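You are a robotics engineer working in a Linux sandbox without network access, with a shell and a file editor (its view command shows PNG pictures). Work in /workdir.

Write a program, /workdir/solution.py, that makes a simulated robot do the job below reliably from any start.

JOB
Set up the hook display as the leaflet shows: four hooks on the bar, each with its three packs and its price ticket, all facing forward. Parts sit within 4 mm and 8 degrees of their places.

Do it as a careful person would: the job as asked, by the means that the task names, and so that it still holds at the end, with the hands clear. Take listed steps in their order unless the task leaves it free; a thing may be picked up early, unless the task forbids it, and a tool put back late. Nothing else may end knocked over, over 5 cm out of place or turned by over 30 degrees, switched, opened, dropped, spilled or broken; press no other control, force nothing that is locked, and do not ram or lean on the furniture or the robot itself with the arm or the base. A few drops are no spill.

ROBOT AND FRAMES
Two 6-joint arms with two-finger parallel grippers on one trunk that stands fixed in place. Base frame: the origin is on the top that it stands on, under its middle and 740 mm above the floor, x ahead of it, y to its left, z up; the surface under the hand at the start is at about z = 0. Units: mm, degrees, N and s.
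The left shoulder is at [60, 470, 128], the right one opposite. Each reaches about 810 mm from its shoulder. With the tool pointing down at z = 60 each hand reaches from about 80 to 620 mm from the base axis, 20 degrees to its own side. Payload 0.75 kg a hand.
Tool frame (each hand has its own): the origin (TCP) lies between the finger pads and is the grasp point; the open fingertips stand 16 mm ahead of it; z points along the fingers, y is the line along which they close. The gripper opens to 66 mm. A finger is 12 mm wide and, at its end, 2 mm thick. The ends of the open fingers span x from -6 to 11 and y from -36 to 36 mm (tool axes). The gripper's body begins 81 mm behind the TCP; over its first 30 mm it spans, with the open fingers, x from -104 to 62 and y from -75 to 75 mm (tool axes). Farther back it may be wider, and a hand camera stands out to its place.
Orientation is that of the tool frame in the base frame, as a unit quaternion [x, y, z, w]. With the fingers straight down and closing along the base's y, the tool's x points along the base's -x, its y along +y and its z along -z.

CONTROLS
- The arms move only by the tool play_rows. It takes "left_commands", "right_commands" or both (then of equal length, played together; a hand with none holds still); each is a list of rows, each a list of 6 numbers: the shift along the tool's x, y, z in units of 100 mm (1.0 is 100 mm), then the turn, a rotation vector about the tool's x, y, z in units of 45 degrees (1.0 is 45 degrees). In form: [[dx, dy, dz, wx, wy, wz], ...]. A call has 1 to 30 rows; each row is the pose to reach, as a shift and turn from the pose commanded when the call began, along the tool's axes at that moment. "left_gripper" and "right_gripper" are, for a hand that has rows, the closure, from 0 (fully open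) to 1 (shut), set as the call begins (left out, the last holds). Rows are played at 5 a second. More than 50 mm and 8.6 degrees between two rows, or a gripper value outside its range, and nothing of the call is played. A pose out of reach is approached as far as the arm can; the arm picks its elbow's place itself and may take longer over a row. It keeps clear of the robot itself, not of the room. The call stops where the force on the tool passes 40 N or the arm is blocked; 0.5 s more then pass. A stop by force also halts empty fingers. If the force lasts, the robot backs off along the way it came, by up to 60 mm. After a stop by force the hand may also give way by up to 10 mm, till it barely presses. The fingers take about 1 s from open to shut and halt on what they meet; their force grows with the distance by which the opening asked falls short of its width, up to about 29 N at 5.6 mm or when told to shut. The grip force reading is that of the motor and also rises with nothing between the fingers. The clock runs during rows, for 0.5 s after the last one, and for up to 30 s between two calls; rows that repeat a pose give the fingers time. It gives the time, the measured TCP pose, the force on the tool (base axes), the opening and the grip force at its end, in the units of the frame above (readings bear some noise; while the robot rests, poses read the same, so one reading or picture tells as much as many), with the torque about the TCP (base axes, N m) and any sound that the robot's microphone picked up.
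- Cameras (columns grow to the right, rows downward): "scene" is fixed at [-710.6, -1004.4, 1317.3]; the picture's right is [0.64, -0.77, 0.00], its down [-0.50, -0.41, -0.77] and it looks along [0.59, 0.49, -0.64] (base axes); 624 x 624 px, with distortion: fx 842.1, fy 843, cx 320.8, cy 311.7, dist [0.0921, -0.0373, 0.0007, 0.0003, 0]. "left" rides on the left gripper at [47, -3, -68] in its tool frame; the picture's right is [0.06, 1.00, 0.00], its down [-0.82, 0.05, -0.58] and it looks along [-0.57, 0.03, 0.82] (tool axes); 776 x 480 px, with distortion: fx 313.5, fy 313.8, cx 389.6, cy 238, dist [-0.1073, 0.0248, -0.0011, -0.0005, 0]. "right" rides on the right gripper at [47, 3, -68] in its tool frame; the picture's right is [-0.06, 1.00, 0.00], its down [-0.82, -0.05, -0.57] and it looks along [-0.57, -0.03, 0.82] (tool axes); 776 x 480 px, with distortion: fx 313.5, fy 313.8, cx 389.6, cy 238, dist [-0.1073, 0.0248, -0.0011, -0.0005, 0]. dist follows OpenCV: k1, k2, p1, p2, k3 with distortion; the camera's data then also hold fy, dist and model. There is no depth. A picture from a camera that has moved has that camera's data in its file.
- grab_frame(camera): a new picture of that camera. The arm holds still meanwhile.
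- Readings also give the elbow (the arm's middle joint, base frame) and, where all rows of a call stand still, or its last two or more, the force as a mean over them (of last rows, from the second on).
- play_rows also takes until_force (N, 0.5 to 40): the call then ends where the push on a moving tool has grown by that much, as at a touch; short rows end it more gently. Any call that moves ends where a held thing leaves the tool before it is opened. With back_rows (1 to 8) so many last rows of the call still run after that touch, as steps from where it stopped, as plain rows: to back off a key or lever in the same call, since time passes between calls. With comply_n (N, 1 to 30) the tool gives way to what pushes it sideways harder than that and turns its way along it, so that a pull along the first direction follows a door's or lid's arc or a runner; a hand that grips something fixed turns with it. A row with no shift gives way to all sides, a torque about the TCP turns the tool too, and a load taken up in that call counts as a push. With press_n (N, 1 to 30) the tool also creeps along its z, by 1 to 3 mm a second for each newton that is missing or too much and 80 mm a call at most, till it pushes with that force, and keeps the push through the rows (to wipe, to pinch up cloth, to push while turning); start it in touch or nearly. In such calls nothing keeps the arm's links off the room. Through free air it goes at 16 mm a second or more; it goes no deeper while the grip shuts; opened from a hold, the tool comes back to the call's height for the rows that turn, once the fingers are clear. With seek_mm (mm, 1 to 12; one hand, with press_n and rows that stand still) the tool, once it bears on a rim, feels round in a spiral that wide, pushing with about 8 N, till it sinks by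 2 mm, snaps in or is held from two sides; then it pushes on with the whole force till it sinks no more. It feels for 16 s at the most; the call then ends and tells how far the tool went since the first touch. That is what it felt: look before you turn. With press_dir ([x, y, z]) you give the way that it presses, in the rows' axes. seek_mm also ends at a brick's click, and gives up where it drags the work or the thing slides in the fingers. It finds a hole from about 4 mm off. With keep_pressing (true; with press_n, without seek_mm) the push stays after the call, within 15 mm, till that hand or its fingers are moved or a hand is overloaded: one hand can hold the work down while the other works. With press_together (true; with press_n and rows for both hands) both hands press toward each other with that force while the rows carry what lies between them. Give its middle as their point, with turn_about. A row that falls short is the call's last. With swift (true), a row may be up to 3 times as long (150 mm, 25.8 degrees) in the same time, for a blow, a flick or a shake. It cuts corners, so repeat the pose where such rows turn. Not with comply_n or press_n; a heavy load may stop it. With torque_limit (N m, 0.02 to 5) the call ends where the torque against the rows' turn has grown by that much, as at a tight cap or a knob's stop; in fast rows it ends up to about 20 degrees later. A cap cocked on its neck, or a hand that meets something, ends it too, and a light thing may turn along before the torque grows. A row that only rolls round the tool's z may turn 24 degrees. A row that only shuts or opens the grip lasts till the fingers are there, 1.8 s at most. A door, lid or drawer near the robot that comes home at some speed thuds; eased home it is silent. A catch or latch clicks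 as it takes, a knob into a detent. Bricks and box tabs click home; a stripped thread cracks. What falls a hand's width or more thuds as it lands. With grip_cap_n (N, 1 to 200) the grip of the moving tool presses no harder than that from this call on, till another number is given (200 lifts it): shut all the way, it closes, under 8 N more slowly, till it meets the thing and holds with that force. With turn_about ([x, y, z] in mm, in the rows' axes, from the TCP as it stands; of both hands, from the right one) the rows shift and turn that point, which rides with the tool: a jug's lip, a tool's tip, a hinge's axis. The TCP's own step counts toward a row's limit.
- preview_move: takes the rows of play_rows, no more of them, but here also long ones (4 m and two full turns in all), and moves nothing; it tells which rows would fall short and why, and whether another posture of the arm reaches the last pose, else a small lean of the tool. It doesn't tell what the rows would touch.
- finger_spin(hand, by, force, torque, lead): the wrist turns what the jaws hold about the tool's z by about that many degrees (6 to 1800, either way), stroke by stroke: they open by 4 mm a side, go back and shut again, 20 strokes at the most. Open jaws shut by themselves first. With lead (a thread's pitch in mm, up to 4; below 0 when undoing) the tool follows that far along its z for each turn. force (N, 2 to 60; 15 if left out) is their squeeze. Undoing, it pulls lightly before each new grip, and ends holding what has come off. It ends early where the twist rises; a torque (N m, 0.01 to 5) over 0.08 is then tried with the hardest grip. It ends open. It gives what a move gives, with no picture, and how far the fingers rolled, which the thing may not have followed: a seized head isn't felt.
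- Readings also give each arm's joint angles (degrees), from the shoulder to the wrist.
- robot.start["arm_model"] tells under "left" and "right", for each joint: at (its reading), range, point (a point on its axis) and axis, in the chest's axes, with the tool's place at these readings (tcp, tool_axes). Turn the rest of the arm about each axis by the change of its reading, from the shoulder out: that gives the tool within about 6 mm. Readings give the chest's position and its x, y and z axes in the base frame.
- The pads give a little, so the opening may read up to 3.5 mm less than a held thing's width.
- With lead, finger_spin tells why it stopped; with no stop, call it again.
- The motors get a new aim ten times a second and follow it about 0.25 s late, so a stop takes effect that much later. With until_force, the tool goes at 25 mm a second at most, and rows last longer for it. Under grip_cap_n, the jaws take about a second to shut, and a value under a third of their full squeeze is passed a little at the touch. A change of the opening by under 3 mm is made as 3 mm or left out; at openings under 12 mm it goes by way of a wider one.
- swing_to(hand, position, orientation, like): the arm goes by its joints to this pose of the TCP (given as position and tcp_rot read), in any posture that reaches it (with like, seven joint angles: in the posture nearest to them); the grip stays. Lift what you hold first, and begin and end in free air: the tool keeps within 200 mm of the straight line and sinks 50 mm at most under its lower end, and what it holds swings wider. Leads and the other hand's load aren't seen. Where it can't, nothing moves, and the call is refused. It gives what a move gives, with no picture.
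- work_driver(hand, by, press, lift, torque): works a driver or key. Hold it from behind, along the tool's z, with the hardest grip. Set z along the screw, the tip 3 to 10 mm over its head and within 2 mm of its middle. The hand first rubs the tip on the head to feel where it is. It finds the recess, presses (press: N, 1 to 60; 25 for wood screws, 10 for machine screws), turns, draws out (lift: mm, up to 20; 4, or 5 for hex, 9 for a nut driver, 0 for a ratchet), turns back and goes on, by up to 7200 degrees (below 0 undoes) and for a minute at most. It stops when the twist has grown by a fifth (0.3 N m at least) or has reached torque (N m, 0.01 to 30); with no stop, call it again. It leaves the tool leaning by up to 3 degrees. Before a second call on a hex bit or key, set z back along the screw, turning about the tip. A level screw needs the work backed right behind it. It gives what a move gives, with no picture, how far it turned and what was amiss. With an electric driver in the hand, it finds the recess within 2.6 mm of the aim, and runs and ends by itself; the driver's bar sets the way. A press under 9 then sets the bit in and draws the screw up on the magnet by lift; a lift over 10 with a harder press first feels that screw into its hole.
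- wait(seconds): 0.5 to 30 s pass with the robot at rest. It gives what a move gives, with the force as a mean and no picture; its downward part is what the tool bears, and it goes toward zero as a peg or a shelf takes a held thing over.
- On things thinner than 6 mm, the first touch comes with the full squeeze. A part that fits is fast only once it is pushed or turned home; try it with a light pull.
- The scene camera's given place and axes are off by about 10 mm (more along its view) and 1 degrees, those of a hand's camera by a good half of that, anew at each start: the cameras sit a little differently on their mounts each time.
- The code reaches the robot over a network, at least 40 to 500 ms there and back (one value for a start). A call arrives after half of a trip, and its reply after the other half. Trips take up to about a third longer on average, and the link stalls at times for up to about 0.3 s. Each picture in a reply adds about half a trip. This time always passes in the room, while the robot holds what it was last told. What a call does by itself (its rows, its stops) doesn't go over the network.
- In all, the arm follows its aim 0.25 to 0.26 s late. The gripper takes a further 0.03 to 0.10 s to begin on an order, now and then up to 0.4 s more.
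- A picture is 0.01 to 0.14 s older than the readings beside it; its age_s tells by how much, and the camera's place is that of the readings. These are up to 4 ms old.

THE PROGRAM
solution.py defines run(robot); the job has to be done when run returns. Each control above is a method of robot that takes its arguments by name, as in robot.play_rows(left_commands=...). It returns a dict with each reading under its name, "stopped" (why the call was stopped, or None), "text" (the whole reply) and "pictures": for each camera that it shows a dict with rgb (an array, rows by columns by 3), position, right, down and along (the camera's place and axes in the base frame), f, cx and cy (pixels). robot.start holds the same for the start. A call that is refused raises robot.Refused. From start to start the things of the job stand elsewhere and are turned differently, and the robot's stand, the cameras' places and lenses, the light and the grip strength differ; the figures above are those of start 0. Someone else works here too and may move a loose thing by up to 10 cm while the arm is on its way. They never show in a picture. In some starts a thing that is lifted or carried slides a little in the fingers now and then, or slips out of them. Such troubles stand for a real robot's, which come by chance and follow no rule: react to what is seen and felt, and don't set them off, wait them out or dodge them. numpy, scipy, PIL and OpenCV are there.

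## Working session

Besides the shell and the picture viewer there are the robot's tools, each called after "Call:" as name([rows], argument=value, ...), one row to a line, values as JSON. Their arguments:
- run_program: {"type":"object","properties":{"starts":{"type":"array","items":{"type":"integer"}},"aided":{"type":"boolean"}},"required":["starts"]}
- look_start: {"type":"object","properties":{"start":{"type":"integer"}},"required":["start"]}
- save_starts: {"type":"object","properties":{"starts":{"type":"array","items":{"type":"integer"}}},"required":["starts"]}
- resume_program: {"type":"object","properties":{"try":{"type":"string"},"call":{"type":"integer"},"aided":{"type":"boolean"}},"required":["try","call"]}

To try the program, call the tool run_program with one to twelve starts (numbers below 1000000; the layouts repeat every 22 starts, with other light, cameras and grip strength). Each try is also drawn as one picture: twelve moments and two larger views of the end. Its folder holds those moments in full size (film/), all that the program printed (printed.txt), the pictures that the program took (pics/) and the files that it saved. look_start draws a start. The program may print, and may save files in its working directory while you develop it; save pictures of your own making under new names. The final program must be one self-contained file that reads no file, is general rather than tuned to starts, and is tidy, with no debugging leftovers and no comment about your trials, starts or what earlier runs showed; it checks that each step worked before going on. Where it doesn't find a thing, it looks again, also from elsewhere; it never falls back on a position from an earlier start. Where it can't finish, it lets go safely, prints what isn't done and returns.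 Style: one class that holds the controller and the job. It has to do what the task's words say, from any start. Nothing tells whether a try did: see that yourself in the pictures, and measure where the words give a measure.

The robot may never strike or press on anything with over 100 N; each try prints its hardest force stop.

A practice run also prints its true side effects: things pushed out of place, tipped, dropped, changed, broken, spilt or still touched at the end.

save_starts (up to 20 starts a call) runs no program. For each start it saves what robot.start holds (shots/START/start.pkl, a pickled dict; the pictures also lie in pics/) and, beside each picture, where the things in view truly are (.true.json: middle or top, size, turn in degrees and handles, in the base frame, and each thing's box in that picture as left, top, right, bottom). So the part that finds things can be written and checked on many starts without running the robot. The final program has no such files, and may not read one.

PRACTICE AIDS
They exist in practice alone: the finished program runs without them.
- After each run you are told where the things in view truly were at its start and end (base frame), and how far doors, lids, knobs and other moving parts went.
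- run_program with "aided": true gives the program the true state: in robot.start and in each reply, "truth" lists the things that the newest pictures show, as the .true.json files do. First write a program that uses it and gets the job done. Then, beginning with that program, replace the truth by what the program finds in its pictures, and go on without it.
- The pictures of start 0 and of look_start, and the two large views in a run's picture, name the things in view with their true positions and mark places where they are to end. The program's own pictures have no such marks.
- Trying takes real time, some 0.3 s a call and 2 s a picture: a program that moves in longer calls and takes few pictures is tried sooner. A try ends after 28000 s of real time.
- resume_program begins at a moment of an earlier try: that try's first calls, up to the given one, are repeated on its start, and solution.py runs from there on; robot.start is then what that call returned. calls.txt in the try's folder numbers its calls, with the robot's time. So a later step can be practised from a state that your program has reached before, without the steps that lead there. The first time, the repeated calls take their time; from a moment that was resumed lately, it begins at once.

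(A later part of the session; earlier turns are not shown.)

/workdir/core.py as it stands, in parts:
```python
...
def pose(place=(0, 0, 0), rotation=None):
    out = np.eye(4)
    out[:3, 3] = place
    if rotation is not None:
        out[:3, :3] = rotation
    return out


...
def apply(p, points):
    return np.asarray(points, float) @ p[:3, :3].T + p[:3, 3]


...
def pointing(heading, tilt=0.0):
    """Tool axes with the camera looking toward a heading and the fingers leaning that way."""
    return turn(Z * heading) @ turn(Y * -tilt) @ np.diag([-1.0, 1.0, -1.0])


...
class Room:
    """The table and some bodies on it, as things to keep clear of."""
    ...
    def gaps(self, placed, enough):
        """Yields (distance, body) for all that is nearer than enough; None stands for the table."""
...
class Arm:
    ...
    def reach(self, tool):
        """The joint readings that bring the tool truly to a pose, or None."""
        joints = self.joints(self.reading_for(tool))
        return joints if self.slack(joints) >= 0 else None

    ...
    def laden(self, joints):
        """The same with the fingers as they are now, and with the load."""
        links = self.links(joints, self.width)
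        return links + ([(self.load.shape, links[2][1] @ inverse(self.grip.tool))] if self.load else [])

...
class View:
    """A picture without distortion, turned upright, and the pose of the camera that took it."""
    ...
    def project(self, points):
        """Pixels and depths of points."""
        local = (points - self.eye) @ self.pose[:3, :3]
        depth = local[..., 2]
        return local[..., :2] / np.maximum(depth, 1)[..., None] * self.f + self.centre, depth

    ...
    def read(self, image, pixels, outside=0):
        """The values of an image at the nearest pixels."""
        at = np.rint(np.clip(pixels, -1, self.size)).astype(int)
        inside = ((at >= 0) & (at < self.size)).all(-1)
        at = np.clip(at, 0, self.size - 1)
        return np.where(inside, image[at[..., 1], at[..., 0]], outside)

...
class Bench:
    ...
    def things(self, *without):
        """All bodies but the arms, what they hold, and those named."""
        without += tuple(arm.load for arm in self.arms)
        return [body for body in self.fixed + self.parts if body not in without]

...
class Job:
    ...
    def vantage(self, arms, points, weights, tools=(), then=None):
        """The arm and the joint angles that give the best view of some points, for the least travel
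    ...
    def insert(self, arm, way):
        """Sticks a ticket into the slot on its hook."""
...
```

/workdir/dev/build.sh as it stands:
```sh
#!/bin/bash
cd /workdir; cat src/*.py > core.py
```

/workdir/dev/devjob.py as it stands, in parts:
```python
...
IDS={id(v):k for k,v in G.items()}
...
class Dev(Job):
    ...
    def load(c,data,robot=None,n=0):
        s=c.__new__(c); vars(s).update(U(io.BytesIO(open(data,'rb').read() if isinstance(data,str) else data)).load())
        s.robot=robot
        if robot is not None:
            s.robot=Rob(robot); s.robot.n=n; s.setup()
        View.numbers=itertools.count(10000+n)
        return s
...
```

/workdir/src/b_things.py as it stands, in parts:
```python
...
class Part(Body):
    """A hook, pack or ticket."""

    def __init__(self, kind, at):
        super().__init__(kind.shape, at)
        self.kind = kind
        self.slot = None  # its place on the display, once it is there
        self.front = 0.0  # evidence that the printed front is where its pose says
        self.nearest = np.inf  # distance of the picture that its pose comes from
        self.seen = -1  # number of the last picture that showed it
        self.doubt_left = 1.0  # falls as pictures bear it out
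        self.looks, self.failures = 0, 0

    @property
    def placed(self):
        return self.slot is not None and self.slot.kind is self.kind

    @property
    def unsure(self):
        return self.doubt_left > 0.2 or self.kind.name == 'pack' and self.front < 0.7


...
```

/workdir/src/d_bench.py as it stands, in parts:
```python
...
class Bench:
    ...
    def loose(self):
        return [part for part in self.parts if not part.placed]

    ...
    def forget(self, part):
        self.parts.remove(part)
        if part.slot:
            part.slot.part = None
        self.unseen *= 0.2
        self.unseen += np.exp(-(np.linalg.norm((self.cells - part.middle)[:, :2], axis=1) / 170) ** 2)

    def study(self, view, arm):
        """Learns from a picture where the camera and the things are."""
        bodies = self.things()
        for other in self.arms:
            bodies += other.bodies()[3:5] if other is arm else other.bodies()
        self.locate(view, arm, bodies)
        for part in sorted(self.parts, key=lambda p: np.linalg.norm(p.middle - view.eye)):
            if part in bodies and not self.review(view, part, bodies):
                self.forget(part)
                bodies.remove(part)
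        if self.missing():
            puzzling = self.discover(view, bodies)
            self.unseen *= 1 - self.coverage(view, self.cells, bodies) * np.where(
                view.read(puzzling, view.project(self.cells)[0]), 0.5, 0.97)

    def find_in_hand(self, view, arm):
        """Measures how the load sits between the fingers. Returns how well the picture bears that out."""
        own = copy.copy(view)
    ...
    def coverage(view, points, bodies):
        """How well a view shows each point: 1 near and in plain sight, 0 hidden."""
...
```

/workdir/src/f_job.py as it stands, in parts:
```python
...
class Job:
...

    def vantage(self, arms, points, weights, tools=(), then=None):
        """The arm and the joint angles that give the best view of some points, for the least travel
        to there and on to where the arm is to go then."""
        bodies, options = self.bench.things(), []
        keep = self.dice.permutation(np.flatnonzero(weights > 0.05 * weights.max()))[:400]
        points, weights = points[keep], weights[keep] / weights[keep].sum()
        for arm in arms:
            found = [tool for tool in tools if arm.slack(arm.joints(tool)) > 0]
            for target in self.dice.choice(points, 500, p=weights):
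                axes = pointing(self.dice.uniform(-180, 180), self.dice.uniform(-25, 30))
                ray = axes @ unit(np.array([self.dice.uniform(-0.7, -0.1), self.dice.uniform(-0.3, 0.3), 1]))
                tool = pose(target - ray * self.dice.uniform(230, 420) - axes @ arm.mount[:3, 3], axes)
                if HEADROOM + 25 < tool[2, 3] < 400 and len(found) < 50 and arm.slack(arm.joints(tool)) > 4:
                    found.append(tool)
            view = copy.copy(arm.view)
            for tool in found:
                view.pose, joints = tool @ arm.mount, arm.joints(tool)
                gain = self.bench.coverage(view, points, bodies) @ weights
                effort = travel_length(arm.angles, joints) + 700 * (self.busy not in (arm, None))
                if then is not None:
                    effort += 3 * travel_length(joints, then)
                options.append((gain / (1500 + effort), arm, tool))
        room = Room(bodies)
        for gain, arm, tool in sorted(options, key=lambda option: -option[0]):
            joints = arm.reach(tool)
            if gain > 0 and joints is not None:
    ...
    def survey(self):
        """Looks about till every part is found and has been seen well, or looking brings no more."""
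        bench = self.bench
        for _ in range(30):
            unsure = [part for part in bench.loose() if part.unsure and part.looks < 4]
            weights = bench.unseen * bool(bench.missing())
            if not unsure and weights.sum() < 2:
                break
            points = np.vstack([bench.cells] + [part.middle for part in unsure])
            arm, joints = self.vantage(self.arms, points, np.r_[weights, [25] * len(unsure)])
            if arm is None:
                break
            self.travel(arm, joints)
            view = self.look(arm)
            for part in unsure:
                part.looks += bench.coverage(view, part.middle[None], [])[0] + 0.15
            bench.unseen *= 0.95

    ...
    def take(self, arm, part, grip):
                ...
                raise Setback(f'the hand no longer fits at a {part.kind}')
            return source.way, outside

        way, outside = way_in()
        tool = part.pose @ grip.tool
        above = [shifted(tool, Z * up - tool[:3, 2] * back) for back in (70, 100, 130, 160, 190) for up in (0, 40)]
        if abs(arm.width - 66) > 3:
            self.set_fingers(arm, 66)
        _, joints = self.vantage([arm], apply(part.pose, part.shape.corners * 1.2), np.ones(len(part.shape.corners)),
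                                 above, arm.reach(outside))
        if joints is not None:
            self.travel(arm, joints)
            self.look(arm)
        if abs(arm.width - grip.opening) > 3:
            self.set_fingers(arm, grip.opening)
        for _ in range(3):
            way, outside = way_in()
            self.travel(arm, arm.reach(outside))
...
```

Call:
run_program(starts=[0,4], aided=true)

```text
start 0: the program ran to its end; ended at 59 s after 18 calls; force stops 0; side effects: none; picture: runs/010_start0/film.png
truly, at the start (base frame, mm): display hook middle [604.0, 237.0, 23.0], turned -105.0 degrees; green price ticket middle [412.0, -428.0, 27.0], turned -90.0 degrees; scourer pack middle [70.0, -324.0, 52.0], turned -51.0 degrees; scourer pack middle [161.0, -34.0, 52.0], turned -92.0 degrees; scourer pack middle [202.0, -127.0, 52.0], turned 69.0 degrees; display hook middle [269.0, 310.0, 23.0], turned 23.0 degrees; blue price ticket middle [412.0, -332.0, 27.0], turned -90.0 degrees; rim block pack middle [361.0, 434.0, 62.0], turned 140.0 degrees; rim block pack middle [339.0, 0.0, 62.0], turned 133.0 degrees; rim block pack middle [259.0, 432.0, 62.0], turned 94.0 degrees; display hook middle [77.0, 172.0, 23.0], turned -74.0 degrees; red price ticket middle [468.0, -428.0, 27.0], turned -90.0 degrees; lint sheet pack middle [248.0, -274.0, 67.0], turned -112.0 degrees; lint sheet pack middle [153.0, 322.0, 67.0], turned -76.0 degrees; lint sheet pack middle [425.0, 407.0, 67.0], turned 55.0 degrees; display hook middle [302.0, 99.0, 23.0], turned 38.0 degrees
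truly, at the end (base frame, mm): display hook middle [604.0, 237.0, 23.0], turned -105.0 degrees; green price ticket middle [412.0, -428.0, 27.0], turned -90.0 degrees; scourer pack middle [70.0, -324.0, 52.0], turned -51.0 degrees; scourer pack middle [161.0, -34.0, 52.0], turned -92.0 degrees; scourer pack middle [202.0, -127.0, 52.0], turned 69.0 degrees; display hook middle [269.0, 310.0, 23.0], turned 23.0 degrees; blue price ticket middle [412.0, -332.0, 27.0], turned -90.0 degrees; rim block pack middle [361.0, 434.0, 62.0], turned 140.0 degrees; rim block pack middle [339.0, 0.0, 62.0], turned 133.0 degrees; rim block pack middle [259.0, 432.0, 62.0], turned 94.0 degrees; display hook middle [77.0, 172.0, 23.0], turned -74.0 degrees; red price ticket middle [468.0, -428.0, 27.0], turned -90.0 degrees; lint sheet pack middle [248.0, -274.0, 67.0], turned -112.0 degrees; lint sheet pack middle [153.0, 322.0, 67.0], turned -76.0 degrees; lint sheet pack middle [425.0, 407.0, 67.0], turned 55.0 degrees; display hook middle [302.0, 99.0, 23.0], turned 38.0 degrees
missing ['hook', 'yellow pack', 'green ticket', 'blue ticket', 'red ticket', 'yellow ticket'] 18 58.1

start 4: the program ran to its end; ended at 75 s after 28 calls; force stops 0; side effects: none; picture: runs/010_start4/film.png
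truly, at the start (base frame, mm): display hook middle [429.0, 436.0, 23.0], turned 68.0 degrees; green price ticket middle [362.0, -478.0, 27.0], turned -90.0 degrees; scourer pack middle [317.0, -372.0, 52.0], turned -114.0 degrees; scourer pack middle [263.0, 303.0, 52.0], turned 105.0 degrees; scourer pack middle [215.0, -72.0, 52.0], turned -27.0 degrees; display hook middle [445.0, 343.0, 23.0], turned 79.0 degrees; blue price ticket middle [362.0, -382.0, 27.0], turned -90.0 degrees; rim block pack middle [315.0, -110.0, 62.0], turned -111.0 degrees; rim block pack middle [236.0, -609.0, 62.0], turned 103.0 degrees; rim block pack middle [204.0, 381.0, 62.0], turned -30.0 degrees; display hook middle [522.0, 241.0, 15.0], turned 78.0 degrees; red price ticket middle [418.0, -478.0, 27.0], turned -90.0 degrees; lint sheet pack middle [312.0, -193.0, 67.0], turned 122.0 degrees; lint sheet pack middle [184.0, 252.0, 67.0], turned 84.0 degrees; lint sheet pack middle [80.0, 253.0, 67.0], turned 121.0 degrees; display hook middle [596.0, -88.0, 23.0], turned 158.0 degrees
truly, at the end (base frame, mm): display hook middle [429.0, 436.0, 23.0], turned 68.0 degrees; green price ticket middle [362.0, -478.0, 27.0], turned -90.0 degrees; scourer pack middle [317.0, -372.0, 52.0], turned -114.0 degrees; scourer pack middle [263.0, 303.0, 52.0], turned 105.0 degrees; scourer pack middle [215.0, -72.0, 52.0], turned -27.0 degrees; display hook middle [445.0, 343.0, 23.0], turned 79.0 degrees; blue price ticket middle [362.0, -382.0, 27.0], turned -90.0 degrees; rim block pack middle [315.0, -110.0, 62.0], turned -111.0 degrees; rim block pack middle [236.0, -609.0, 62.0], turned 103.0 degrees; rim block pack middle [204.0, 381.0, 62.0], turned -30.0 degrees; display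 hook middle [522.0, 241.0, 15.0], turned 78.0 degrees; red price ticket middle [418.0, -478.0, 27.0], turned -90.0 degrees; lint sheet pack middle [312.0, -193.0, 67.0], turned 122.0 degrees; lint sheet pack middle [184.0, 252.0, 67.0], turned 84.0 degrees; lint sheet pack middle [80.0, 253.0, 67.0], turned 121.0 degrees; display hook middle [596.0, -88.0, 23.0], turned 158.0 degrees
missing ['green pack', 'blue pack', 'red pack', 'yellow pack', 'green ticket', 'blue ticket', 'red ticket', 'yellow ticket'] 28 74.3
```

```bash
cd /workdir && cat runs/010_start0/log.txt runs/010_start4/log.txt; cat dev/mont.py; python dev/mont.py tmp/a.jpg 2 runs/010_start0/ov/*.jpg
```

```text
[10 t23 r30 c9] ready True [445.4  -8.2   0. ] [array([ 1.6, -0.7,  2.9, -0.1,  0. , -0.2]), array([-8.4, -4.3,  6.8,  0.3,  0. ,  0.1])]
[12 t33 r44 c15] look left 6.2s loc=1 [ 1.   0.  -1.8 -0.1  0.2  0. ] unseen=931
     + green pack [ 212.6 -120.9   51.5] rest=0 yaw=159
     + blue pack [269.9 441.4  60.5] rest=0 yaw=-178
     + red pack [162.9 330.   66.3] rest=0 yaw=14
     + red pack [ 260.5 -273.8   62.9] rest=0 yaw=-20
[14 t43 r57 c20] look left 4.6s loc=1 [-0.6  0.7 -0.4  0.2  0.   0.1] unseen=743
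     + hook [ 90.1 175.3  16. ] rest=0 yaw=19
[16 t50 r68 c25] look left 4.6s loc=1 [-0.2  2.1 -0.2  0.  -0.1  0. ] unseen=682
     + yellow pack [282.5 -86.4  54.9] rest=0 yaw=47
[18 t58 r78 c29] look left 4.1s loc=1 [-0.1  0.4 -0.6  0.  -0.3 -0. ] unseen=631
[18 t58 r79 c29] green pack [171.4 -28.7  50.2] -2 0 0.2 364 0.01
[18 t58 r79 c29] green pack [  78.7 -321.5   50.1] 40 0 1.2 693 1.0
[18 t58 r79 c29] blue pack [376.3 446.3  60.1] -129 0 6.0 481 0.35
[18 t58 r79 c29] blue pack [349.1   7.2  61.9] -138 0 0.8 481 0.05
[18 t58 r79 c29] red pack [438.6 416.7  65.1] 145 0 3.7 424 0.33
[18 t58 r79 c29] yellow pack [ 392.3 -114.2   55.7] 23 0 0.0 698 1.0
[18 t58 r79 c29] hook [280.2 318.4  20.4] 113 0 0.0 357 0.07
[18 t58 r79 c29] hook [310.4 108.6  20.8] 129 0 0.0 545 0.33
[18 t58 r79 c29] green pack [ 212.6 -122.    50.7] 159 0 4.2 500 0.51
[18 t58 r79 c29] blue pack [271.4 440.2  60.2] -177 0 3.8 478 0.53
[18 t58 r79 c29] red pack [163.4 328.4  65.5] 14 0 3.9 284 0.15
[18 t58 r79 c29] red pack [ 260.5 -273.8   62.9] -20 0 2.0 553 1.0
[18 t58 r79 c29] hook [ 87.8 174.1  16. ] 18 0 0.0 334 0.15
[18 t58 r79 c29] yellow pack [282.5 -86.4  54.9] 47 0 0.5 546 1.0
[10 t19 r27 c8] ready True [384.6 -65.7  -0. ] [array([ 0.5, -5.6, 10.8, -0.2, -0.3, -0.3]), array([ 7.2,  6.2, -6.8, -0. , -0.6,  0.2])]
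[12 t28 r40 c13] look left 4.5s loc=1 [-0.3 -1.1 -0.  -0.1  0.   0. ] unseen=842
     + blue pack [202.9 380.4  62.2] rest=0 yaw=59
     + red pack [ 79.5 252.2  66.9] rest=0 yaw=31
[14 t34 r51 c18] look left 5.5s loc=0  unseen=725
[16 t43 r61 c22] look left 3.1s loc=0  unseen=638
     + hook [446.2 339.8  26.8] rest=None yaw=168
[18 t48 r70 c26] look left 4.2s loc=1 [-0.4  0.4  0.  -0.1 -0.   0.1] unseen=595
     + green pack [215.1 -74.1  50.6] rest=0 yaw=63
[20 t54 r78 c30] look left 3.4s loc=1 [ 0.1 -0.5 -0.9  0.2  0.1  0. ] unseen=564
[22 t60 r87 c33] look left 3.7s loc=1 [-0.4  0.1  1.1  0.  -0.2 -0.1] unseen=530
     + hook [518.7 237.7  13.1] rest=1 yaw=-87
[24 t67 r95 c34] look left 0.8s loc=0  unseen=103
     + hook [522.7 238.8  12.9] rest=2 yaw=-105
     - red ticket [205.5 255.8  23.8]
     - hook [518.7 237.7  13.1]
[26 t71 r98 c35] look left 0.2s loc=0  unseen=90
[28 t74 r102 c35] look left 0.2s loc=1 [0.3 1.7 4.1 0.5 0.1 0.1] unseen=82
[28 t74 r102 c35] green pack [261.  302.1  49.7] -165 0 9.9 361 0.0
[28 t74 r102 c35] blue pack [ 317.8 -114.6   58.8] -21 0 4.6 716 1.0
[28 t74 r102 c35] red pack [185.  252.7  65.1] 173 0 6.3 277 0.0
[28 t74 r102 c35] yellow pack [  79.8 -132.    53. ] 6 0 0.5 507 0.53
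[28 t74 r102 c35] yellow pack [214.6  33.2  55.3] -75 0 7.4 297 0.0
[28 t74 r102 c35] hook [431.4 342.9  19.2] 175 0 0.0 720 0.85
[28 t74 r102 c35] hook [429.6 440.   18.3] 160 0 0.0 516 0.14
[28 t74 r102 c35] blue pack [203.6 381.3  62.6] 59 0 8.0 419 0.01
[28 t74 r102 c35] red pack [ 79.3 253.   66.2] 31 0 0.0 243 0.02
[28 t74 r102 c35] hook [444.8 339.9  26.7] 168 None 0.0 525 0.69
[28 t74 r102 c35] green pack [215.1 -74.1  50.6] 63 0 2.0 477 1.0
[28 t74 r102 c35] hook [523.6 241.3  13.4] -103 2 0.0 292 0.13
import sys,cv2,numpy as np
out,cols=sys.argv[1],int(sys.argv[2])
ims=[]
for p in sys.argv[3:]:
    im=cv2.imread(p).copy(); cv2.putText(im,p.split('/')[-1][:-4],(5,20),0,.6,(0,255,255),2); ims.append(im)
h=max(i.shape[0] for i in ims); w=max(i.shape[1] for i in ims)
ims=[cv2.copyMakeBorder(i,0,h-i.shape[0],0,w-i.shape[1],cv2.BORDER_CONSTANT) for i in ims]
while len(ims)%cols: ims.append(ims[0]*0)
cv2.imwrite(out,np.vstack([np.hstack(ims[i:i+cols]) for i in range(0,len(ims),cols)]))
```

View /workdir/tmp/a.jpg

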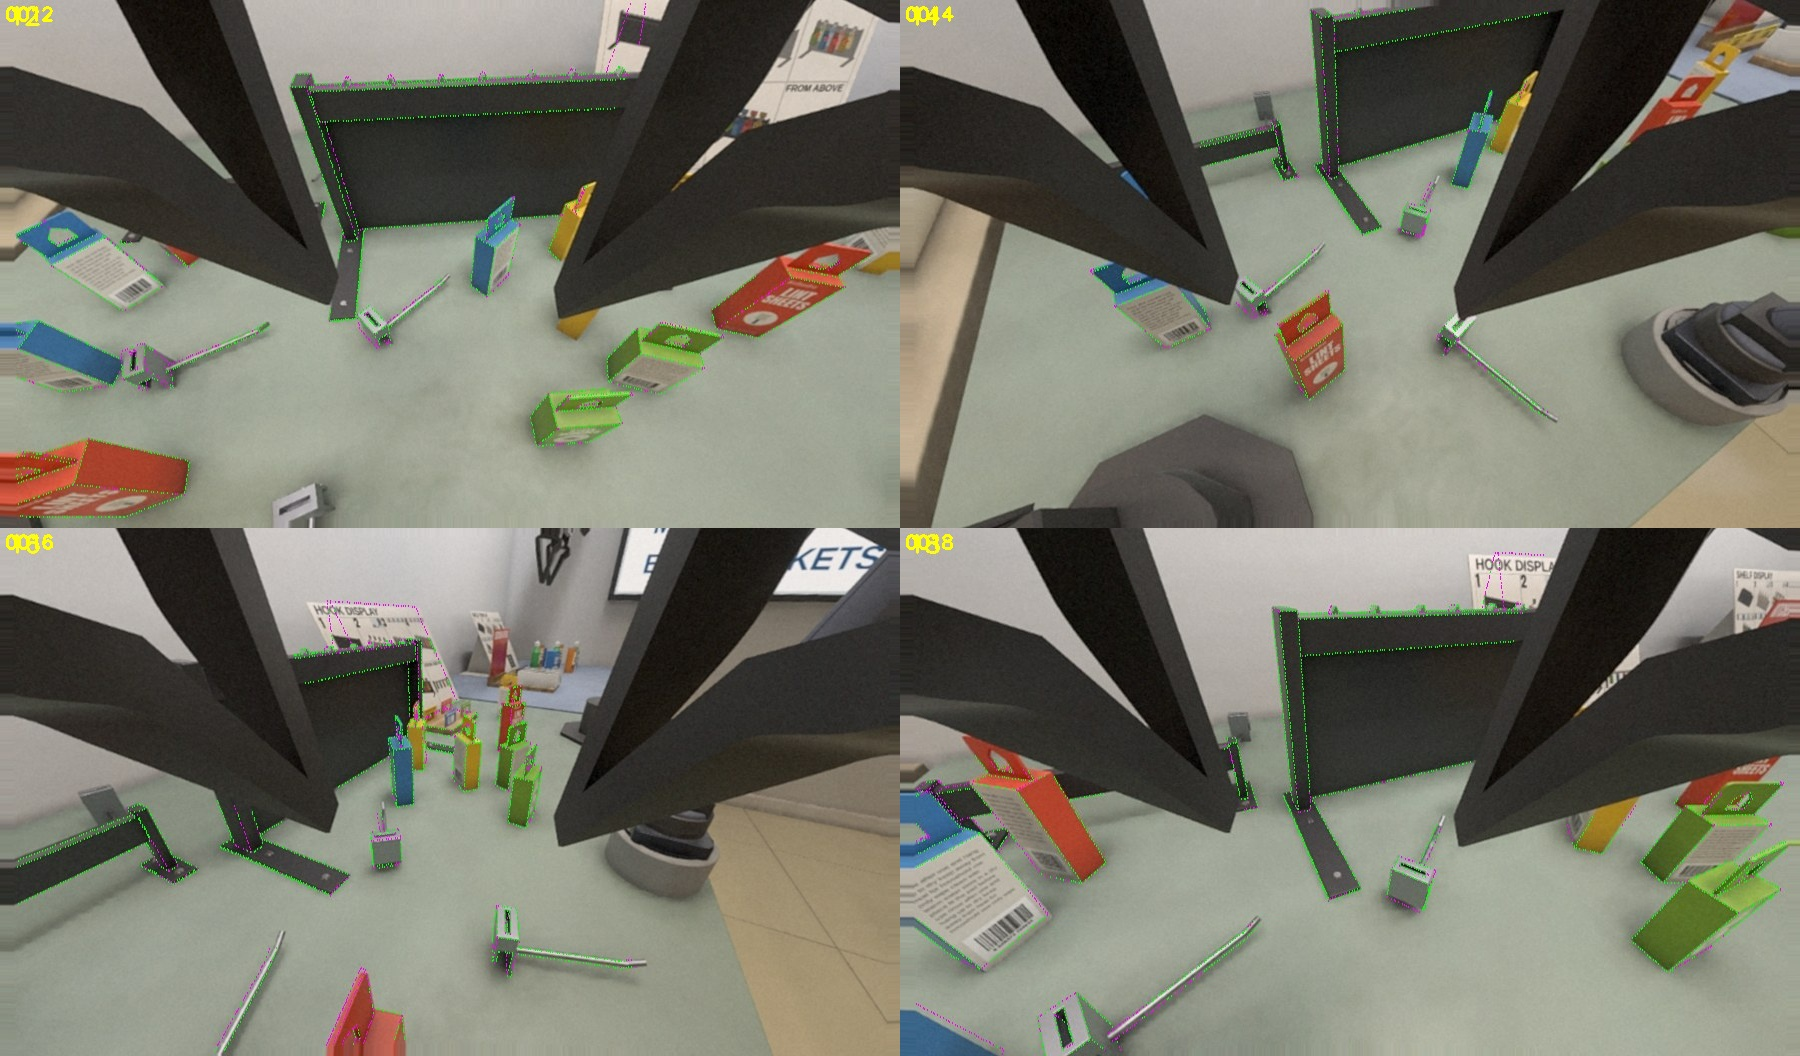

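```bash
cd /workdir && python dev/mont.py tmp/b.jpg 2 runs/010_start4/ov/00{12,14,16,22,24,28}.jpg
```

```text
(no output)
```

View /workdir/tmp/b.jpg

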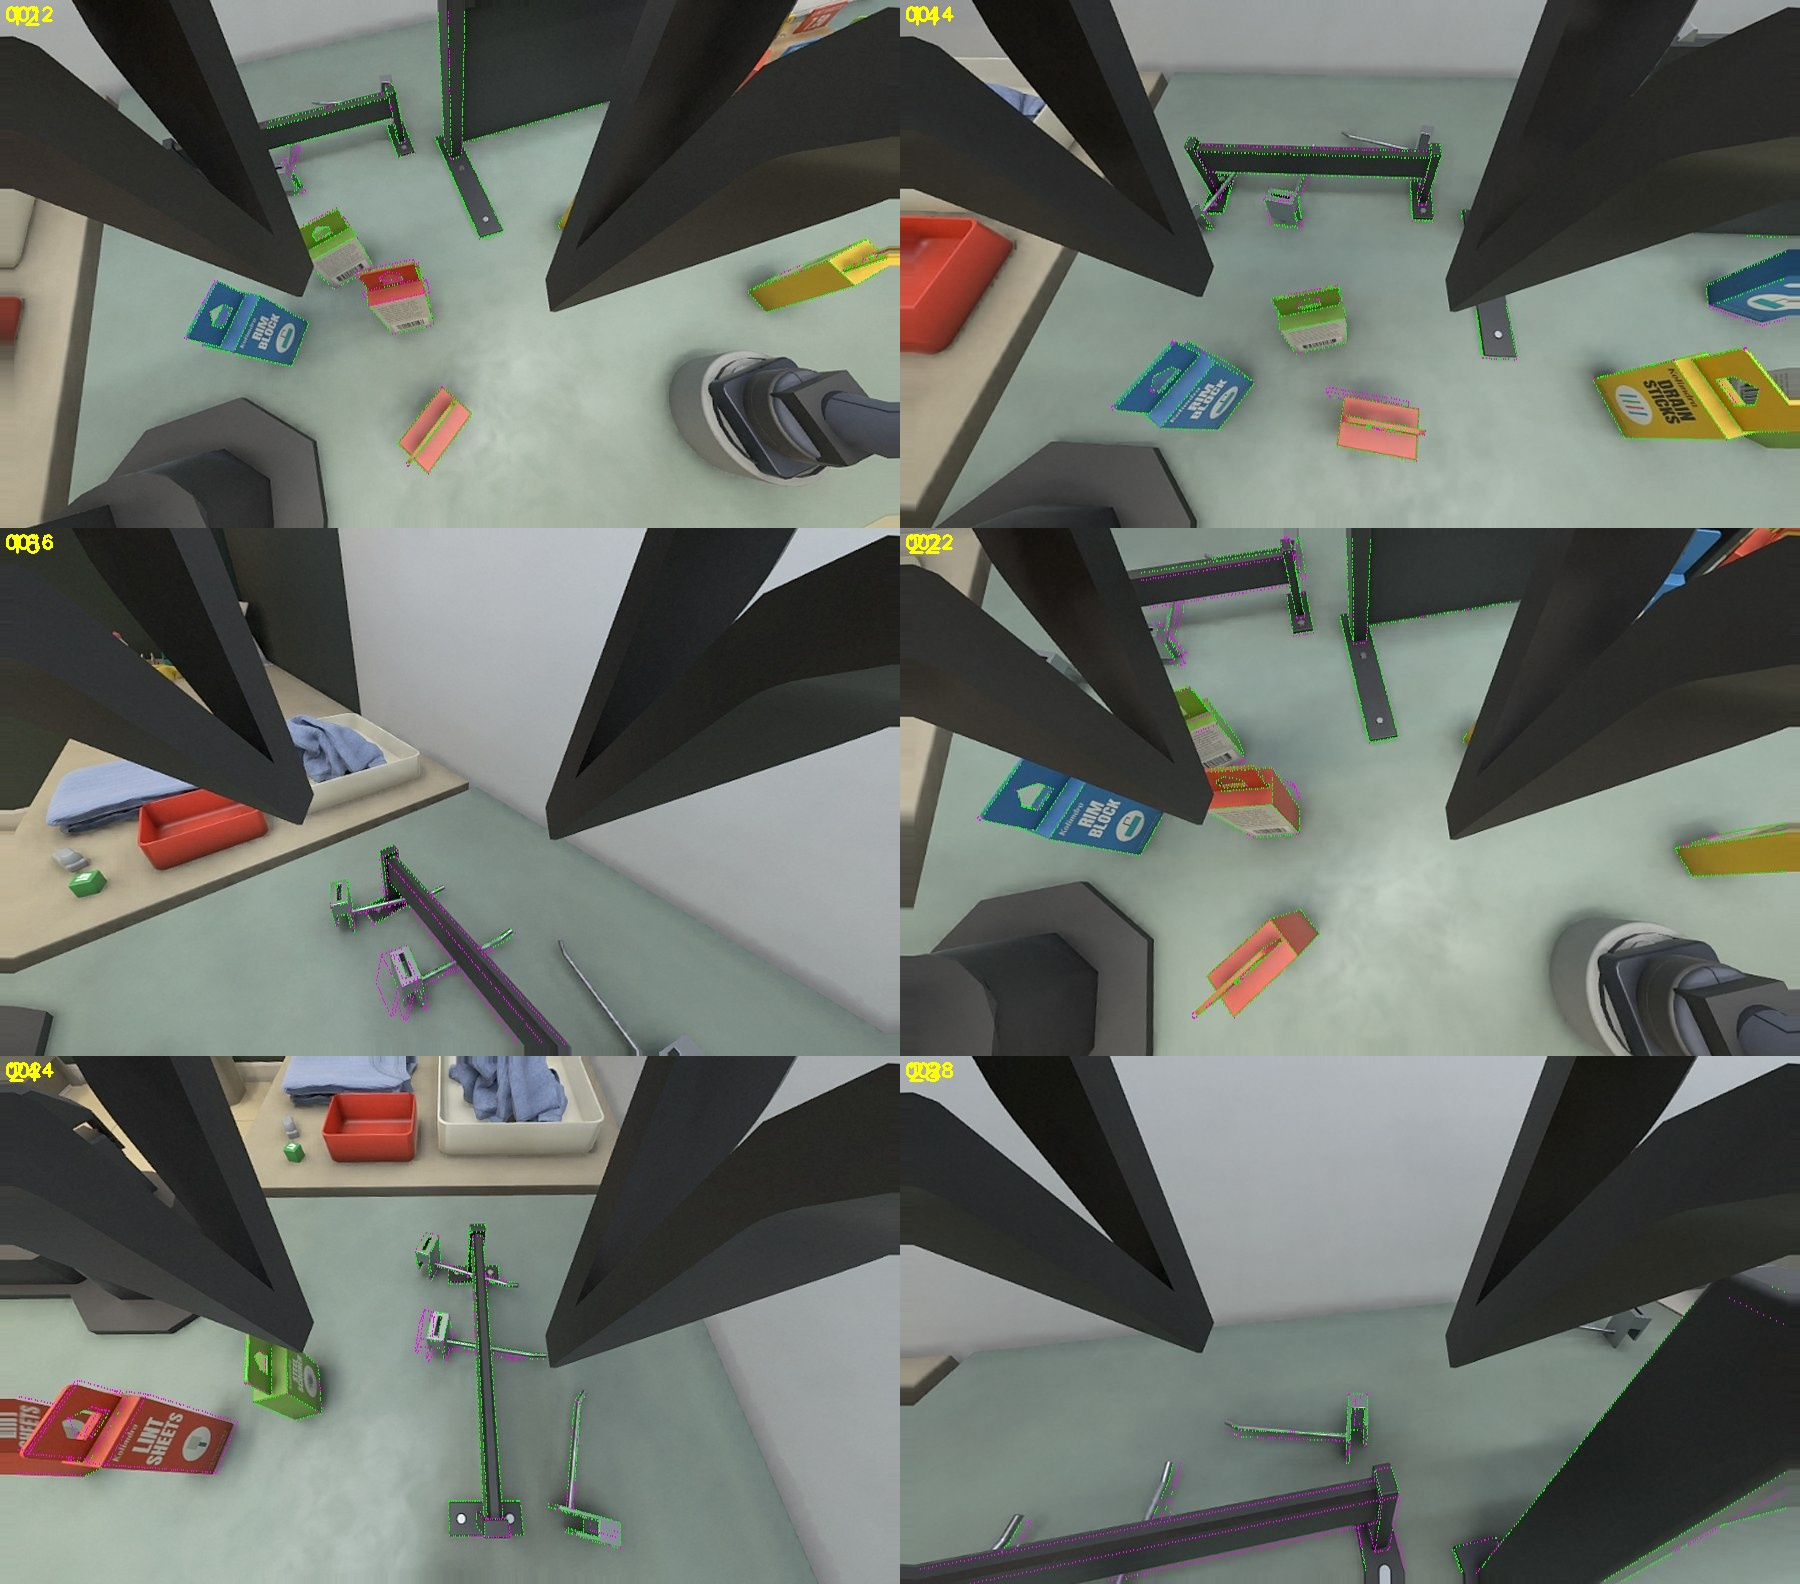

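```bash
cd /workdir && cat > tmp/t1.py <<'E'
import sys; sys.path.insert(0,'/workdir/dev')
from devjob import *
j=Dev.load('runs/010_start0/st/surveyed.pkl')
name,pic,st,tr=pickle.load(open('runs/010_start0/st/look0018.pkl','rb'))
pic['rgb']=cv2.imdecode(pic['rgb'],1)
v=View(pic)
for a in j.arms:
    w=copy.copy(v); w.riders=a.view.riders; a.view=w
B=j.bench
import cProfile
t=time.time();print(j.vantage(j.arms,B.cells,B.unseen),time.time()-t)
R=j.arms[1]
q=R.parked
print([(round(d),b and IDS.get(id(b.shape))) for d,b in Room(B.things()).gaps(R.laden(q),30)])
for y in (-400,-200,0):
  q=R.reach(pose((250,y,250),pointing(0,0)));print(q,[(round(d),b and IDS.get(id(b.shape))) for d,b in Room(B.things()).gaps(R.laden(q),30)])
E
python tmp/t1.py
```

```text
(<core.Arm object at 0x7fba96491950>, array([  18.9,    4.9,   73.7,   -7. ,   96. , -128.4])) 0.12538480758666992
[]
[ 20.2 -18.3 102.3   0.   95.9  20.2] []
[54.8  5.7 81.   0.  93.3 54.8] []Traceback (most recent call last):
  File "/workdir/tmp/t1.py", line 16, in <module>
    q=R.reach(pose((250,y,250),pointing(0,0)));print(q,[(round(d),b and IDS.get(id(b.shape))) for d,b in Room(B.things()).gaps(R.laden(q),30)])
                                                                                                                               ~~~~~~~^^^
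  File "/workdir/core.py", line 442, in laden
    links = self.links(joints, self.width)
  File "/workdir/core.py", line 435, in links
    frames = self.frames(joints)
  File "/workdir/core.py", line 345, in frames
    for axis, by, length in zip(JOINT_AXES, joints, (0, self.upper, self.fore, 0, self.hand, 0)):
                            ~~~^^^^^^^^^^^^^^^^^^^^^^^^^^^^^^^^^^^^^^^^^^^^^^^^^^^^^^^^^^^^^^^^^
TypeError: 'NoneType' object is not iterable
```

```bash
cd /workdir && python - <<'E'
p='src/f_job.py'; s=open(p).read()
s=s.replace('''        keep = self.dice.permutation(np.flatnonzero(weights > 0.05 * weights.max()))[:400]
        points, weights = points[keep], weights[keep] / weights[keep].sum()
''','''        if weights is not None:
            points = self.dice.choice(points, 300, p=weights / weights.sum())
''')
s=s.replace("self.dice.choice(points, 500, p=weights)","self.dice.choice(points, 600)")
s=s.replace("gain = self.bench.coverage(view, points, bodies) @ weights","gain = self.bench.coverage(view, points, bodies).mean()")
s=s.replace("def vantage(self, arms, points, weights, tools=(), then=None):","def vantage(self, arms, points, weights=None, tools=(), then=None):")
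s=s.replace('''            points = np.vstack([bench.cells] + [part.middle for part in unsure])
            arm, joints = self.vantage(self.arms, points, np.r_[weights, [25] * len(unsure)])''','''            points = np.vstack([bench.cells] + [part.surroundings() for part in unsure])
            arm, joints = self.vantage(self.arms, points, np.r_[weights, [4] * (len(points) - len(weights))])''')
s=s.replace('''        _, joints = self.vantage([arm], apply(part.pose, part.shape.corners * 1.2), np.ones(len(part.shape.corners)),
                                 above, arm.reach(outside))''','''        _, joints = self.vantage([arm], part.surroundings(), tools=above, then=arm.reach(outside))''')
open(p,'w').write(s)
p='src/b_things.py'; s=open(p).read()
s=s.replace('''    @property
    def placed(self):''','''    def surroundings(self):
        """Some points just off its surface."""
        return apply(self.pose, (self.kind.skin + 2 * self.kind.normals)[::len(self.kind.skin) // 12])

    @property
    def placed(self):''')
open(p,'w').write(s)
p='src/d_bench.py'; s=open(p).read()
s=s.replace('''        self.unseen *= 0.2
''','')
s=s.replace('''                view.read(puzzling, view.project(self.cells)[0]), 0.5, 0.97)
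''','''                view.read(puzzling, view.project(self.cells)[0]), 0.5, 0.97)
        elif not any(part.unsure for part in self.loose()):
            self.unseen[:] = 0.02
''')
open(p,'w').write(s)
E
dev/build.sh
```

```text
(no output)
```

Call:
run_program(starts=[0,4,14,16,18,19], aided=true)

```text
start 0: the program ran to its end; ended at 241 s after 89 calls; force stops 0; side effects: none; picture: runs/011_start0/film.png
truly, at the start (base frame, mm): display hook middle [604.0, 237.0, 23.0], turned -105.0 degrees; green price ticket middle [412.0, -428.0, 27.0], turned -90.0 degrees; scourer pack middle [70.0, -324.0, 52.0], turned -51.0 degrees; scourer pack middle [161.0, -34.0, 52.0], turned -92.0 degrees; scourer pack middle [202.0, -127.0, 52.0], turned 69.0 degrees; display hook middle [269.0, 310.0, 23.0], turned 23.0 degrees; blue price ticket middle [412.0, -332.0, 27.0], turned -90.0 degrees; rim block pack middle [361.0, 434.0, 62.0], turned 140.0 degrees; rim block pack middle [339.0, 0.0, 62.0], turned 133.0 degrees; rim block pack middle [259.0, 432.0, 62.0], turned 94.0 degrees; display hook middle [77.0, 172.0, 23.0], turned -74.0 degrees; red price ticket middle [468.0, -428.0, 27.0], turned -90.0 degrees; lint sheet pack middle [248.0, -274.0, 67.0], turned -112.0 degrees; lint sheet pack middle [153.0, 322.0, 67.0], turned -76.0 degrees; lint sheet pack middle [425.0, 407.0, 67.0], turned 55.0 degrees; display hook middle [302.0, 99.0, 23.0], turned 38.0 degrees
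truly, at the end (base frame, mm): display hook middle [604.0, 237.0, 23.0], turned -105.0 degrees; green price ticket middle [412.0, -428.0, 27.0], turned -90.0 degrees; scourer pack middle [70.0, -324.0, 52.0], turned -51.0 degrees; scourer pack middle [161.0, -34.0, 52.0], turned -92.0 degrees; scourer pack middle [202.0, -127.0, 52.0], turned 69.0 degrees; display hook middle [269.0, 310.0, 23.0], turned 23.0 degrees; blue price ticket middle [412.0, -332.0, 27.0], turned -90.0 degrees; rim block pack middle [361.0, 434.0, 62.0], turned 140.0 degrees; rim block pack middle [339.0, 0.0, 62.0], turned 133.0 degrees; rim block pack middle [259.0, 432.0, 62.0], turned 94.0 degrees; display hook middle [77.0, 172.0, 23.0], turned -74.0 degrees; red price ticket middle [468.0, -428.0, 27.0], turned -90.0 degrees; lint sheet pack middle [248.0, -274.0, 67.0], turned -112.0 degrees; lint sheet pack middle [153.0, 322.0, 67.0], turned -76.0 degrees; lint sheet pack middle [425.0, 407.0, 67.0], turned 55.0 degrees; display hook middle [302.0, 99.0, 23.0], turned 38.0 degrees
missing ['blue ticket'] 89 240.7

start 4: the program ran to its end; ended at 125 s after 45 calls; force stops 0; side effects: none; picture: runs/011_start4/film.png
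truly, at the start (base frame, mm): display hook middle [429.0, 436.0, 23.0], turned 68.0 degrees; green price ticket middle [362.0, -478.0, 27.0], turned -90.0 degrees; scourer pack middle [317.0, -372.0, 52.0], turned -114.0 degrees; scourer pack middle [263.0, 303.0, 52.0], turned 105.0 degrees; scourer pack middle [215.0, -72.0, 52.0], turned -27.0 degrees; display hook middle [445.0, 343.0, 23.0], turned 79.0 degrees; blue price ticket middle [362.0, -382.0, 27.0], turned -90.0 degrees; rim block pack middle [315.0, -110.0, 62.0], turned -111.0 degrees; rim block pack middle [236.0, -609.0, 62.0], turned 103.0 degrees; rim block pack middle [204.0, 381.0, 62.0], turned -30.0 degrees; display hook middle [522.0, 241.0, 15.0], turned 78.0 degrees; red price ticket middle [418.0, -478.0, 27.0], turned -90.0 degrees; lint sheet pack middle [312.0, -193.0, 67.0], turned 122.0 degrees; lint sheet pack middle [184.0, 252.0, 67.0], turned 84.0 degrees; lint sheet pack middle [80.0, 253.0, 67.0], turned 121.0 degrees; display hook middle [596.0, -88.0, 23.0], turned 158.0 degrees
truly, at the end (base frame, mm): display hook middle [429.0, 436.0, 23.0], turned 68.0 degrees; green price ticket middle [362.0, -478.0, 27.0], turned -90.0 degrees; scourer pack middle [317.0, -372.0, 52.0], turned -114.0 degrees; scourer pack middle [263.0, 303.0, 52.0], turned 105.0 degrees; scourer pack middle [215.0, -72.0, 52.0], turned -27.0 degrees; display hook middle [445.0, 343.0, 23.0], turned 79.0 degrees; blue price ticket middle [362.0, -382.0, 27.0], turned -90.0 degrees; rim block pack middle [315.0, -110.0, 62.0], turned -111.0 degrees; rim block pack middle [236.0, -609.0, 62.0], turned 103.0 degrees; rim block pack middle [204.0, 381.0, 62.0], turned -30.0 degrees; display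 hook middle [522.0, 241.0, 15.0], turned 78.0 degrees; red price ticket middle [418.0, -478.0, 27.0], turned -90.0 degrees; lint sheet pack middle [312.0, -193.0, 67.0], turned 122.0 degrees; lint sheet pack middle [184.0, 252.0, 67.0], turned 84.0 degrees; lint sheet pack middle [80.0, 253.0, 67.0], turned 121.0 degrees; display hook middle [596.0, -88.0, 23.0], turned 158.0 degrees
missing [] 45 124.1

start 14: the program ran to its end; ended at 228 s after 86 calls; force stops 0; side effects: none; picture: runs/011_start14/film.png
truly, at the start (base frame, mm): display hook middle [438.0, 346.0, 50.0], turned 89.0 degrees; green price ticket middle [362.0, -478.0, 27.0], turned -90.0 degrees; scourer pack middle [268.0, -496.0, 52.0], turned 1.0 degrees; scourer pack middle [306.0, -18.0, 52.0], turned 142.0 degrees; scourer pack middle [212.0, -278.0, 52.0], turned -70.0 degrees; display hook middle [592.0, 258.0, 23.0], turned 0.0 degrees; blue price ticket middle [362.0, -382.0, 27.0], turned -90.0 degrees; rim block pack middle [232.0, 279.0, 62.0], turned 143.0 degrees; rim block pack middle [200.0, -545.0, 62.0], turned 53.0 degrees; rim block pack middle [76.0, 69.0, 62.0], turned -143.0 degrees; display hook middle [252.0, 441.0, 23.0], turned -150.0 degrees; red price ticket middle [418.0, -478.0, 27.0], turned -90.0 degrees; lint sheet pack middle [217.0, -156.0, 67.0], turned -20.0 degrees; lint sheet pack middle [174.0, 35.0, 67.0], turned 110.0 degrees; lint sheet pack middle [592.0, 384.0, 67.0], turned -85.0 degrees; display hook middle [354.0, 327.0, 23.0], turned 168.0 degrees
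truly, at the end (base frame, mm): display hook middle [438.0, 346.0, 50.0], turned 89.0 degrees; green price ticket middle [362.0, -478.0, 27.0], turned -90.0 degrees; scourer pack middle [268.0, -496.0, 52.0], turned 1.0 degrees; scourer pack middle [306.0, -18.0, 52.0], turned 142.0 degrees; scourer pack middle [212.0, -278.0, 52.0], turned -70.0 degrees; display hook middle [592.0, 258.0, 23.0], turned 0.0 degrees; blue price ticket middle [362.0, -382.0, 27.0], turned -90.0 degrees; rim block pack middle [232.0, 279.0, 62.0], turned 143.0 degrees; rim block pack middle [200.0, -545.0, 62.0], turned 53.0 degrees; rim block pack middle [76.0, 69.0, 62.0], turned -143.0 degrees; display hook middle [252.0, 441.0, 23.0], turned -150.0 degrees; red price ticket middle [418.0, -478.0, 27.0], turned -90.0 degrees; lint sheet pack middle [217.0, -156.0, 67.0], turned -20.0 degrees; lint sheet pack middle [174.0, 35.0, 67.0], turned 110.0 degrees; lint sheet pack middle [592.0, 384.0, 67.0], turned -85.0 degrees; display hook middle [354.0, 327.0, 23.0], turned 168.0 degrees
missing ['blue ticket'] 86 227.5

start 16: the program ran to its end; ended at 156 s after 61 calls; force stops 0; side effects: none; picture: runs/011_start16/film.png
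truly, at the start (base frame, mm): display hook middle [512.0, 446.0, 23.0], turned 62.0 degrees; green price ticket middle [412.0, -528.0, 27.0], turned -90.0 degrees; scourer pack middle [224.0, -406.0, 13.0], turned 70.0 degrees; scourer pack middle [213.0, -44.0, 52.0], turned -160.0 degrees; scourer pack middle [248.0, -289.0, 52.0], turned -84.0 degrees; display hook middle [560.0, -47.0, 23.0], turned -135.0 degrees; blue price ticket middle [412.0, -432.0, 27.0], turned -90.0 degrees; rim block pack middle [524.0, 263.0, 62.0], turned 20.0 degrees; rim block pack middle [354.0, -164.0, 62.0], turned 2.0 degrees; rim block pack middle [350.0, 214.0, 62.0], turned 25.0 degrees; display hook middle [232.0, 415.0, 23.0], turned -143.0 degrees; red price ticket middle [468.0, -528.0, 27.0], turned -90.0 degrees; lint sheet pack middle [280.0, -609.0, 67.0], turned 31.0 degrees; lint sheet pack middle [370.0, 143.0, 67.0], turned 42.0 degrees; lint sheet pack middle [140.0, 281.0, 67.0], turned 151.0 degrees; display hook middle [355.0, -67.0, 23.0], turned -121.0 degrees
truly, at the end (base frame, mm): display hook middle [512.0, 446.0, 23.0], turned 62.0 degrees; green price ticket middle [412.0, -528.0, 27.0], turned -90.0 degrees; scourer pack middle [224.0, -406.0, 13.0], turned 70.0 degrees; scourer pack middle [213.0, -44.0, 52.0], turned -160.0 degrees; scourer pack middle [248.0, -289.0, 52.0], turned -84.0 degrees; display hook middle [560.0, -47.0, 23.0], turned -135.0 degrees; blue price ticket middle [412.0, -432.0, 27.0], turned -90.0 degrees; rim block pack middle [524.0, 263.0, 62.0], turned 20.0 degrees; rim block pack middle [354.0, -164.0, 62.0], turned 2.0 degrees; rim block pack middle [350.0, 214.0, 62.0], turned 25.0 degrees; display hook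 middle [232.0, 415.0, 23.0], turned -143.0 degrees; red price ticket middle [468.0, -528.0, 27.0], turned -90.0 degrees; lint sheet pack middle [280.0, -609.0, 67.0], turned 31.0 degrees; lint sheet pack middle [370.0, 143.0, 67.0], turned 42.0 degrees; lint sheet pack middle [140.0, 281.0, 67.0], turned 151.0 degrees; display hook middle [355.0, -67.0, 23.0], turned -121.0 degrees
missing [] 61 155.5

start 18: the program ran to its end; ended at 189 s after 74 calls; force stops 0; side effects: none; picture: runs/011_start18/film.png
truly, at the start (base frame, mm): display hook middle [415.0, 420.0, 23.0], turned 162.0 degrees; green price ticket middle [412.0, -528.0, 27.0], turned -90.0 degrees; scourer pack middle [169.0, -63.0, 52.0], turned -26.0 degrees; scourer pack middle [343.0, -78.0, 52.0], turned -177.0 degrees; scourer pack middle [89.0, -199.0, 52.0], turned 38.0 degrees; display hook middle [259.0, 433.0, 23.0], turned -134.0 degrees; blue price ticket middle [412.0, -432.0, 27.0], turned -90.0 degrees; rim block pack middle [515.0, -96.0, 62.0], turned 104.0 degrees; rim block pack middle [340.0, -171.0, 62.0], turned -70.0 degrees; rim block pack middle [266.0, 237.0, 62.0], turned 58.0 degrees; display hook middle [292.0, -58.0, 13.0], turned 159.0 degrees; red price ticket middle [468.0, -528.0, 27.0], turned -90.0 degrees; lint sheet pack middle [321.0, -518.0, 67.0], turned -14.0 degrees; lint sheet pack middle [655.0, 261.0, 67.0], turned -39.0 degrees; lint sheet pack middle [164.0, 217.0, 67.0], turned -137.0 degrees; display hook middle [618.0, -84.0, 23.0], turned 22.0 degrees
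truly, at the end (base frame, mm): display hook middle [415.0, 420.0, 23.0], turned 162.0 degrees; green price ticket middle [412.0, -528.0, 27.0], turned -90.0 degrees; scourer pack middle [169.0, -63.0, 52.0], turned -26.0 degrees; scourer pack middle [343.0, -78.0, 52.0], turned -177.0 degrees; scourer pack middle [89.0, -199.0, 52.0], turned 38.0 degrees; display hook middle [259.0, 433.0, 23.0], turned -134.0 degrees; blue price ticket middle [412.0, -432.0, 27.0], turned -90.0 degrees; rim block pack middle [515.0, -96.0, 62.0], turned 104.0 degrees; rim block pack middle [340.0, -171.0, 62.0], turned -70.0 degrees; rim block pack middle [266.0, 237.0, 62.0], turned 58.0 degrees; display hook middle [292.0, -58.0, 13.0], turned 159.0 degrees; red price ticket middle [468.0, -528.0, 27.0], turned -90.0 degrees; lint sheet pack middle [321.0, -518.0, 67.0], turned -14.0 degrees; lint sheet pack middle [655.0, 261.0, 67.0], turned -39.0 degrees; lint sheet pack middle [164.0, 217.0, 67.0], turned -137.0 degrees; display hook middle [618.0, -84.0, 23.0], turned 22.0 degrees
missing [] 74 189.2

start 19: the program ran to its end; ended at 105 s after 44 calls; force stops 0; side effects: none; picture: runs/011_start19/film.png
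truly, at the start (base frame, mm): display hook middle [453.0, 449.0, 23.0], turned 175.0 degrees; green price ticket middle [412.0, -378.0, 27.0], turned -90.0 degrees; scourer pack middle [293.0, -281.0, 52.0], turned 155.0 degrees; scourer pack middle [306.0, 169.0, 52.0], turned -47.0 degrees; scourer pack middle [273.0, 39.0, 52.0], turned 53.0 degrees; display hook middle [212.0, 452.0, 23.0], turned 167.0 degrees; blue price ticket middle [412.0, -282.0, 27.0], turned -90.0 degrees; rim block pack middle [646.0, 260.0, 62.0], turned 128.0 degrees; rim block pack middle [178.0, -192.0, 62.0], turned 111.0 degrees; rim block pack middle [411.0, 341.0, 62.0], turned 37.0 degrees; display hook middle [422.0, 221.0, 56.0], turned 79.0 degrees; red price ticket middle [468.0, -378.0, 27.0], turned -90.0 degrees; lint sheet pack middle [347.0, -17.0, 67.0], turned 180.0 degrees; lint sheet pack middle [236.0, 279.0, 67.0], turned -179.0 degrees; lint sheet pack middle [553.0, 446.0, 67.0], turned 168.0 degrees; display hook middle [340.0, 421.0, 23.0], turned -71.0 degrees
truly, at the end (base frame, mm): display hook middle [453.0, 449.0, 23.0], turned 175.0 degrees; green price ticket middle [412.0, -378.0, 27.0], turned -90.0 degrees; scourer pack middle [293.0, -281.0, 52.0], turned 155.0 degrees; scourer pack middle [306.0, 169.0, 52.0], turned -47.0 degrees; scourer pack middle [273.0, 39.0, 52.0], turned 53.0 degrees; display hook middle [212.0, 452.0, 23.0], turned 167.0 degrees; blue price ticket middle [412.0, -282.0, 27.0], turned -90.0 degrees; rim block pack middle [646.0, 260.0, 62.0], turned 128.0 degrees; rim block pack middle [178.0, -192.0, 62.0], turned 111.0 degrees; rim block pack middle [411.0, 341.0, 62.0], turned 37.0 degrees; display hook middle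 [422.0, 221.0, 56.0], turned 79.0 degrees; red price ticket middle [468.0, -378.0, 27.0], turned -90.0 degrees; lint sheet pack middle [347.0, -17.0, 67.0], turned 180.0 degrees; lint sheet pack middle [236.0, 279.0, 67.0], turned -179.0 degrees; lint sheet pack middle [553.0, 446.0, 67.0], turned 168.0 degrees; display hook middle [340.0, 421.0, 23.0], turned -71.0 degrees
missing [] 44 104.5
```

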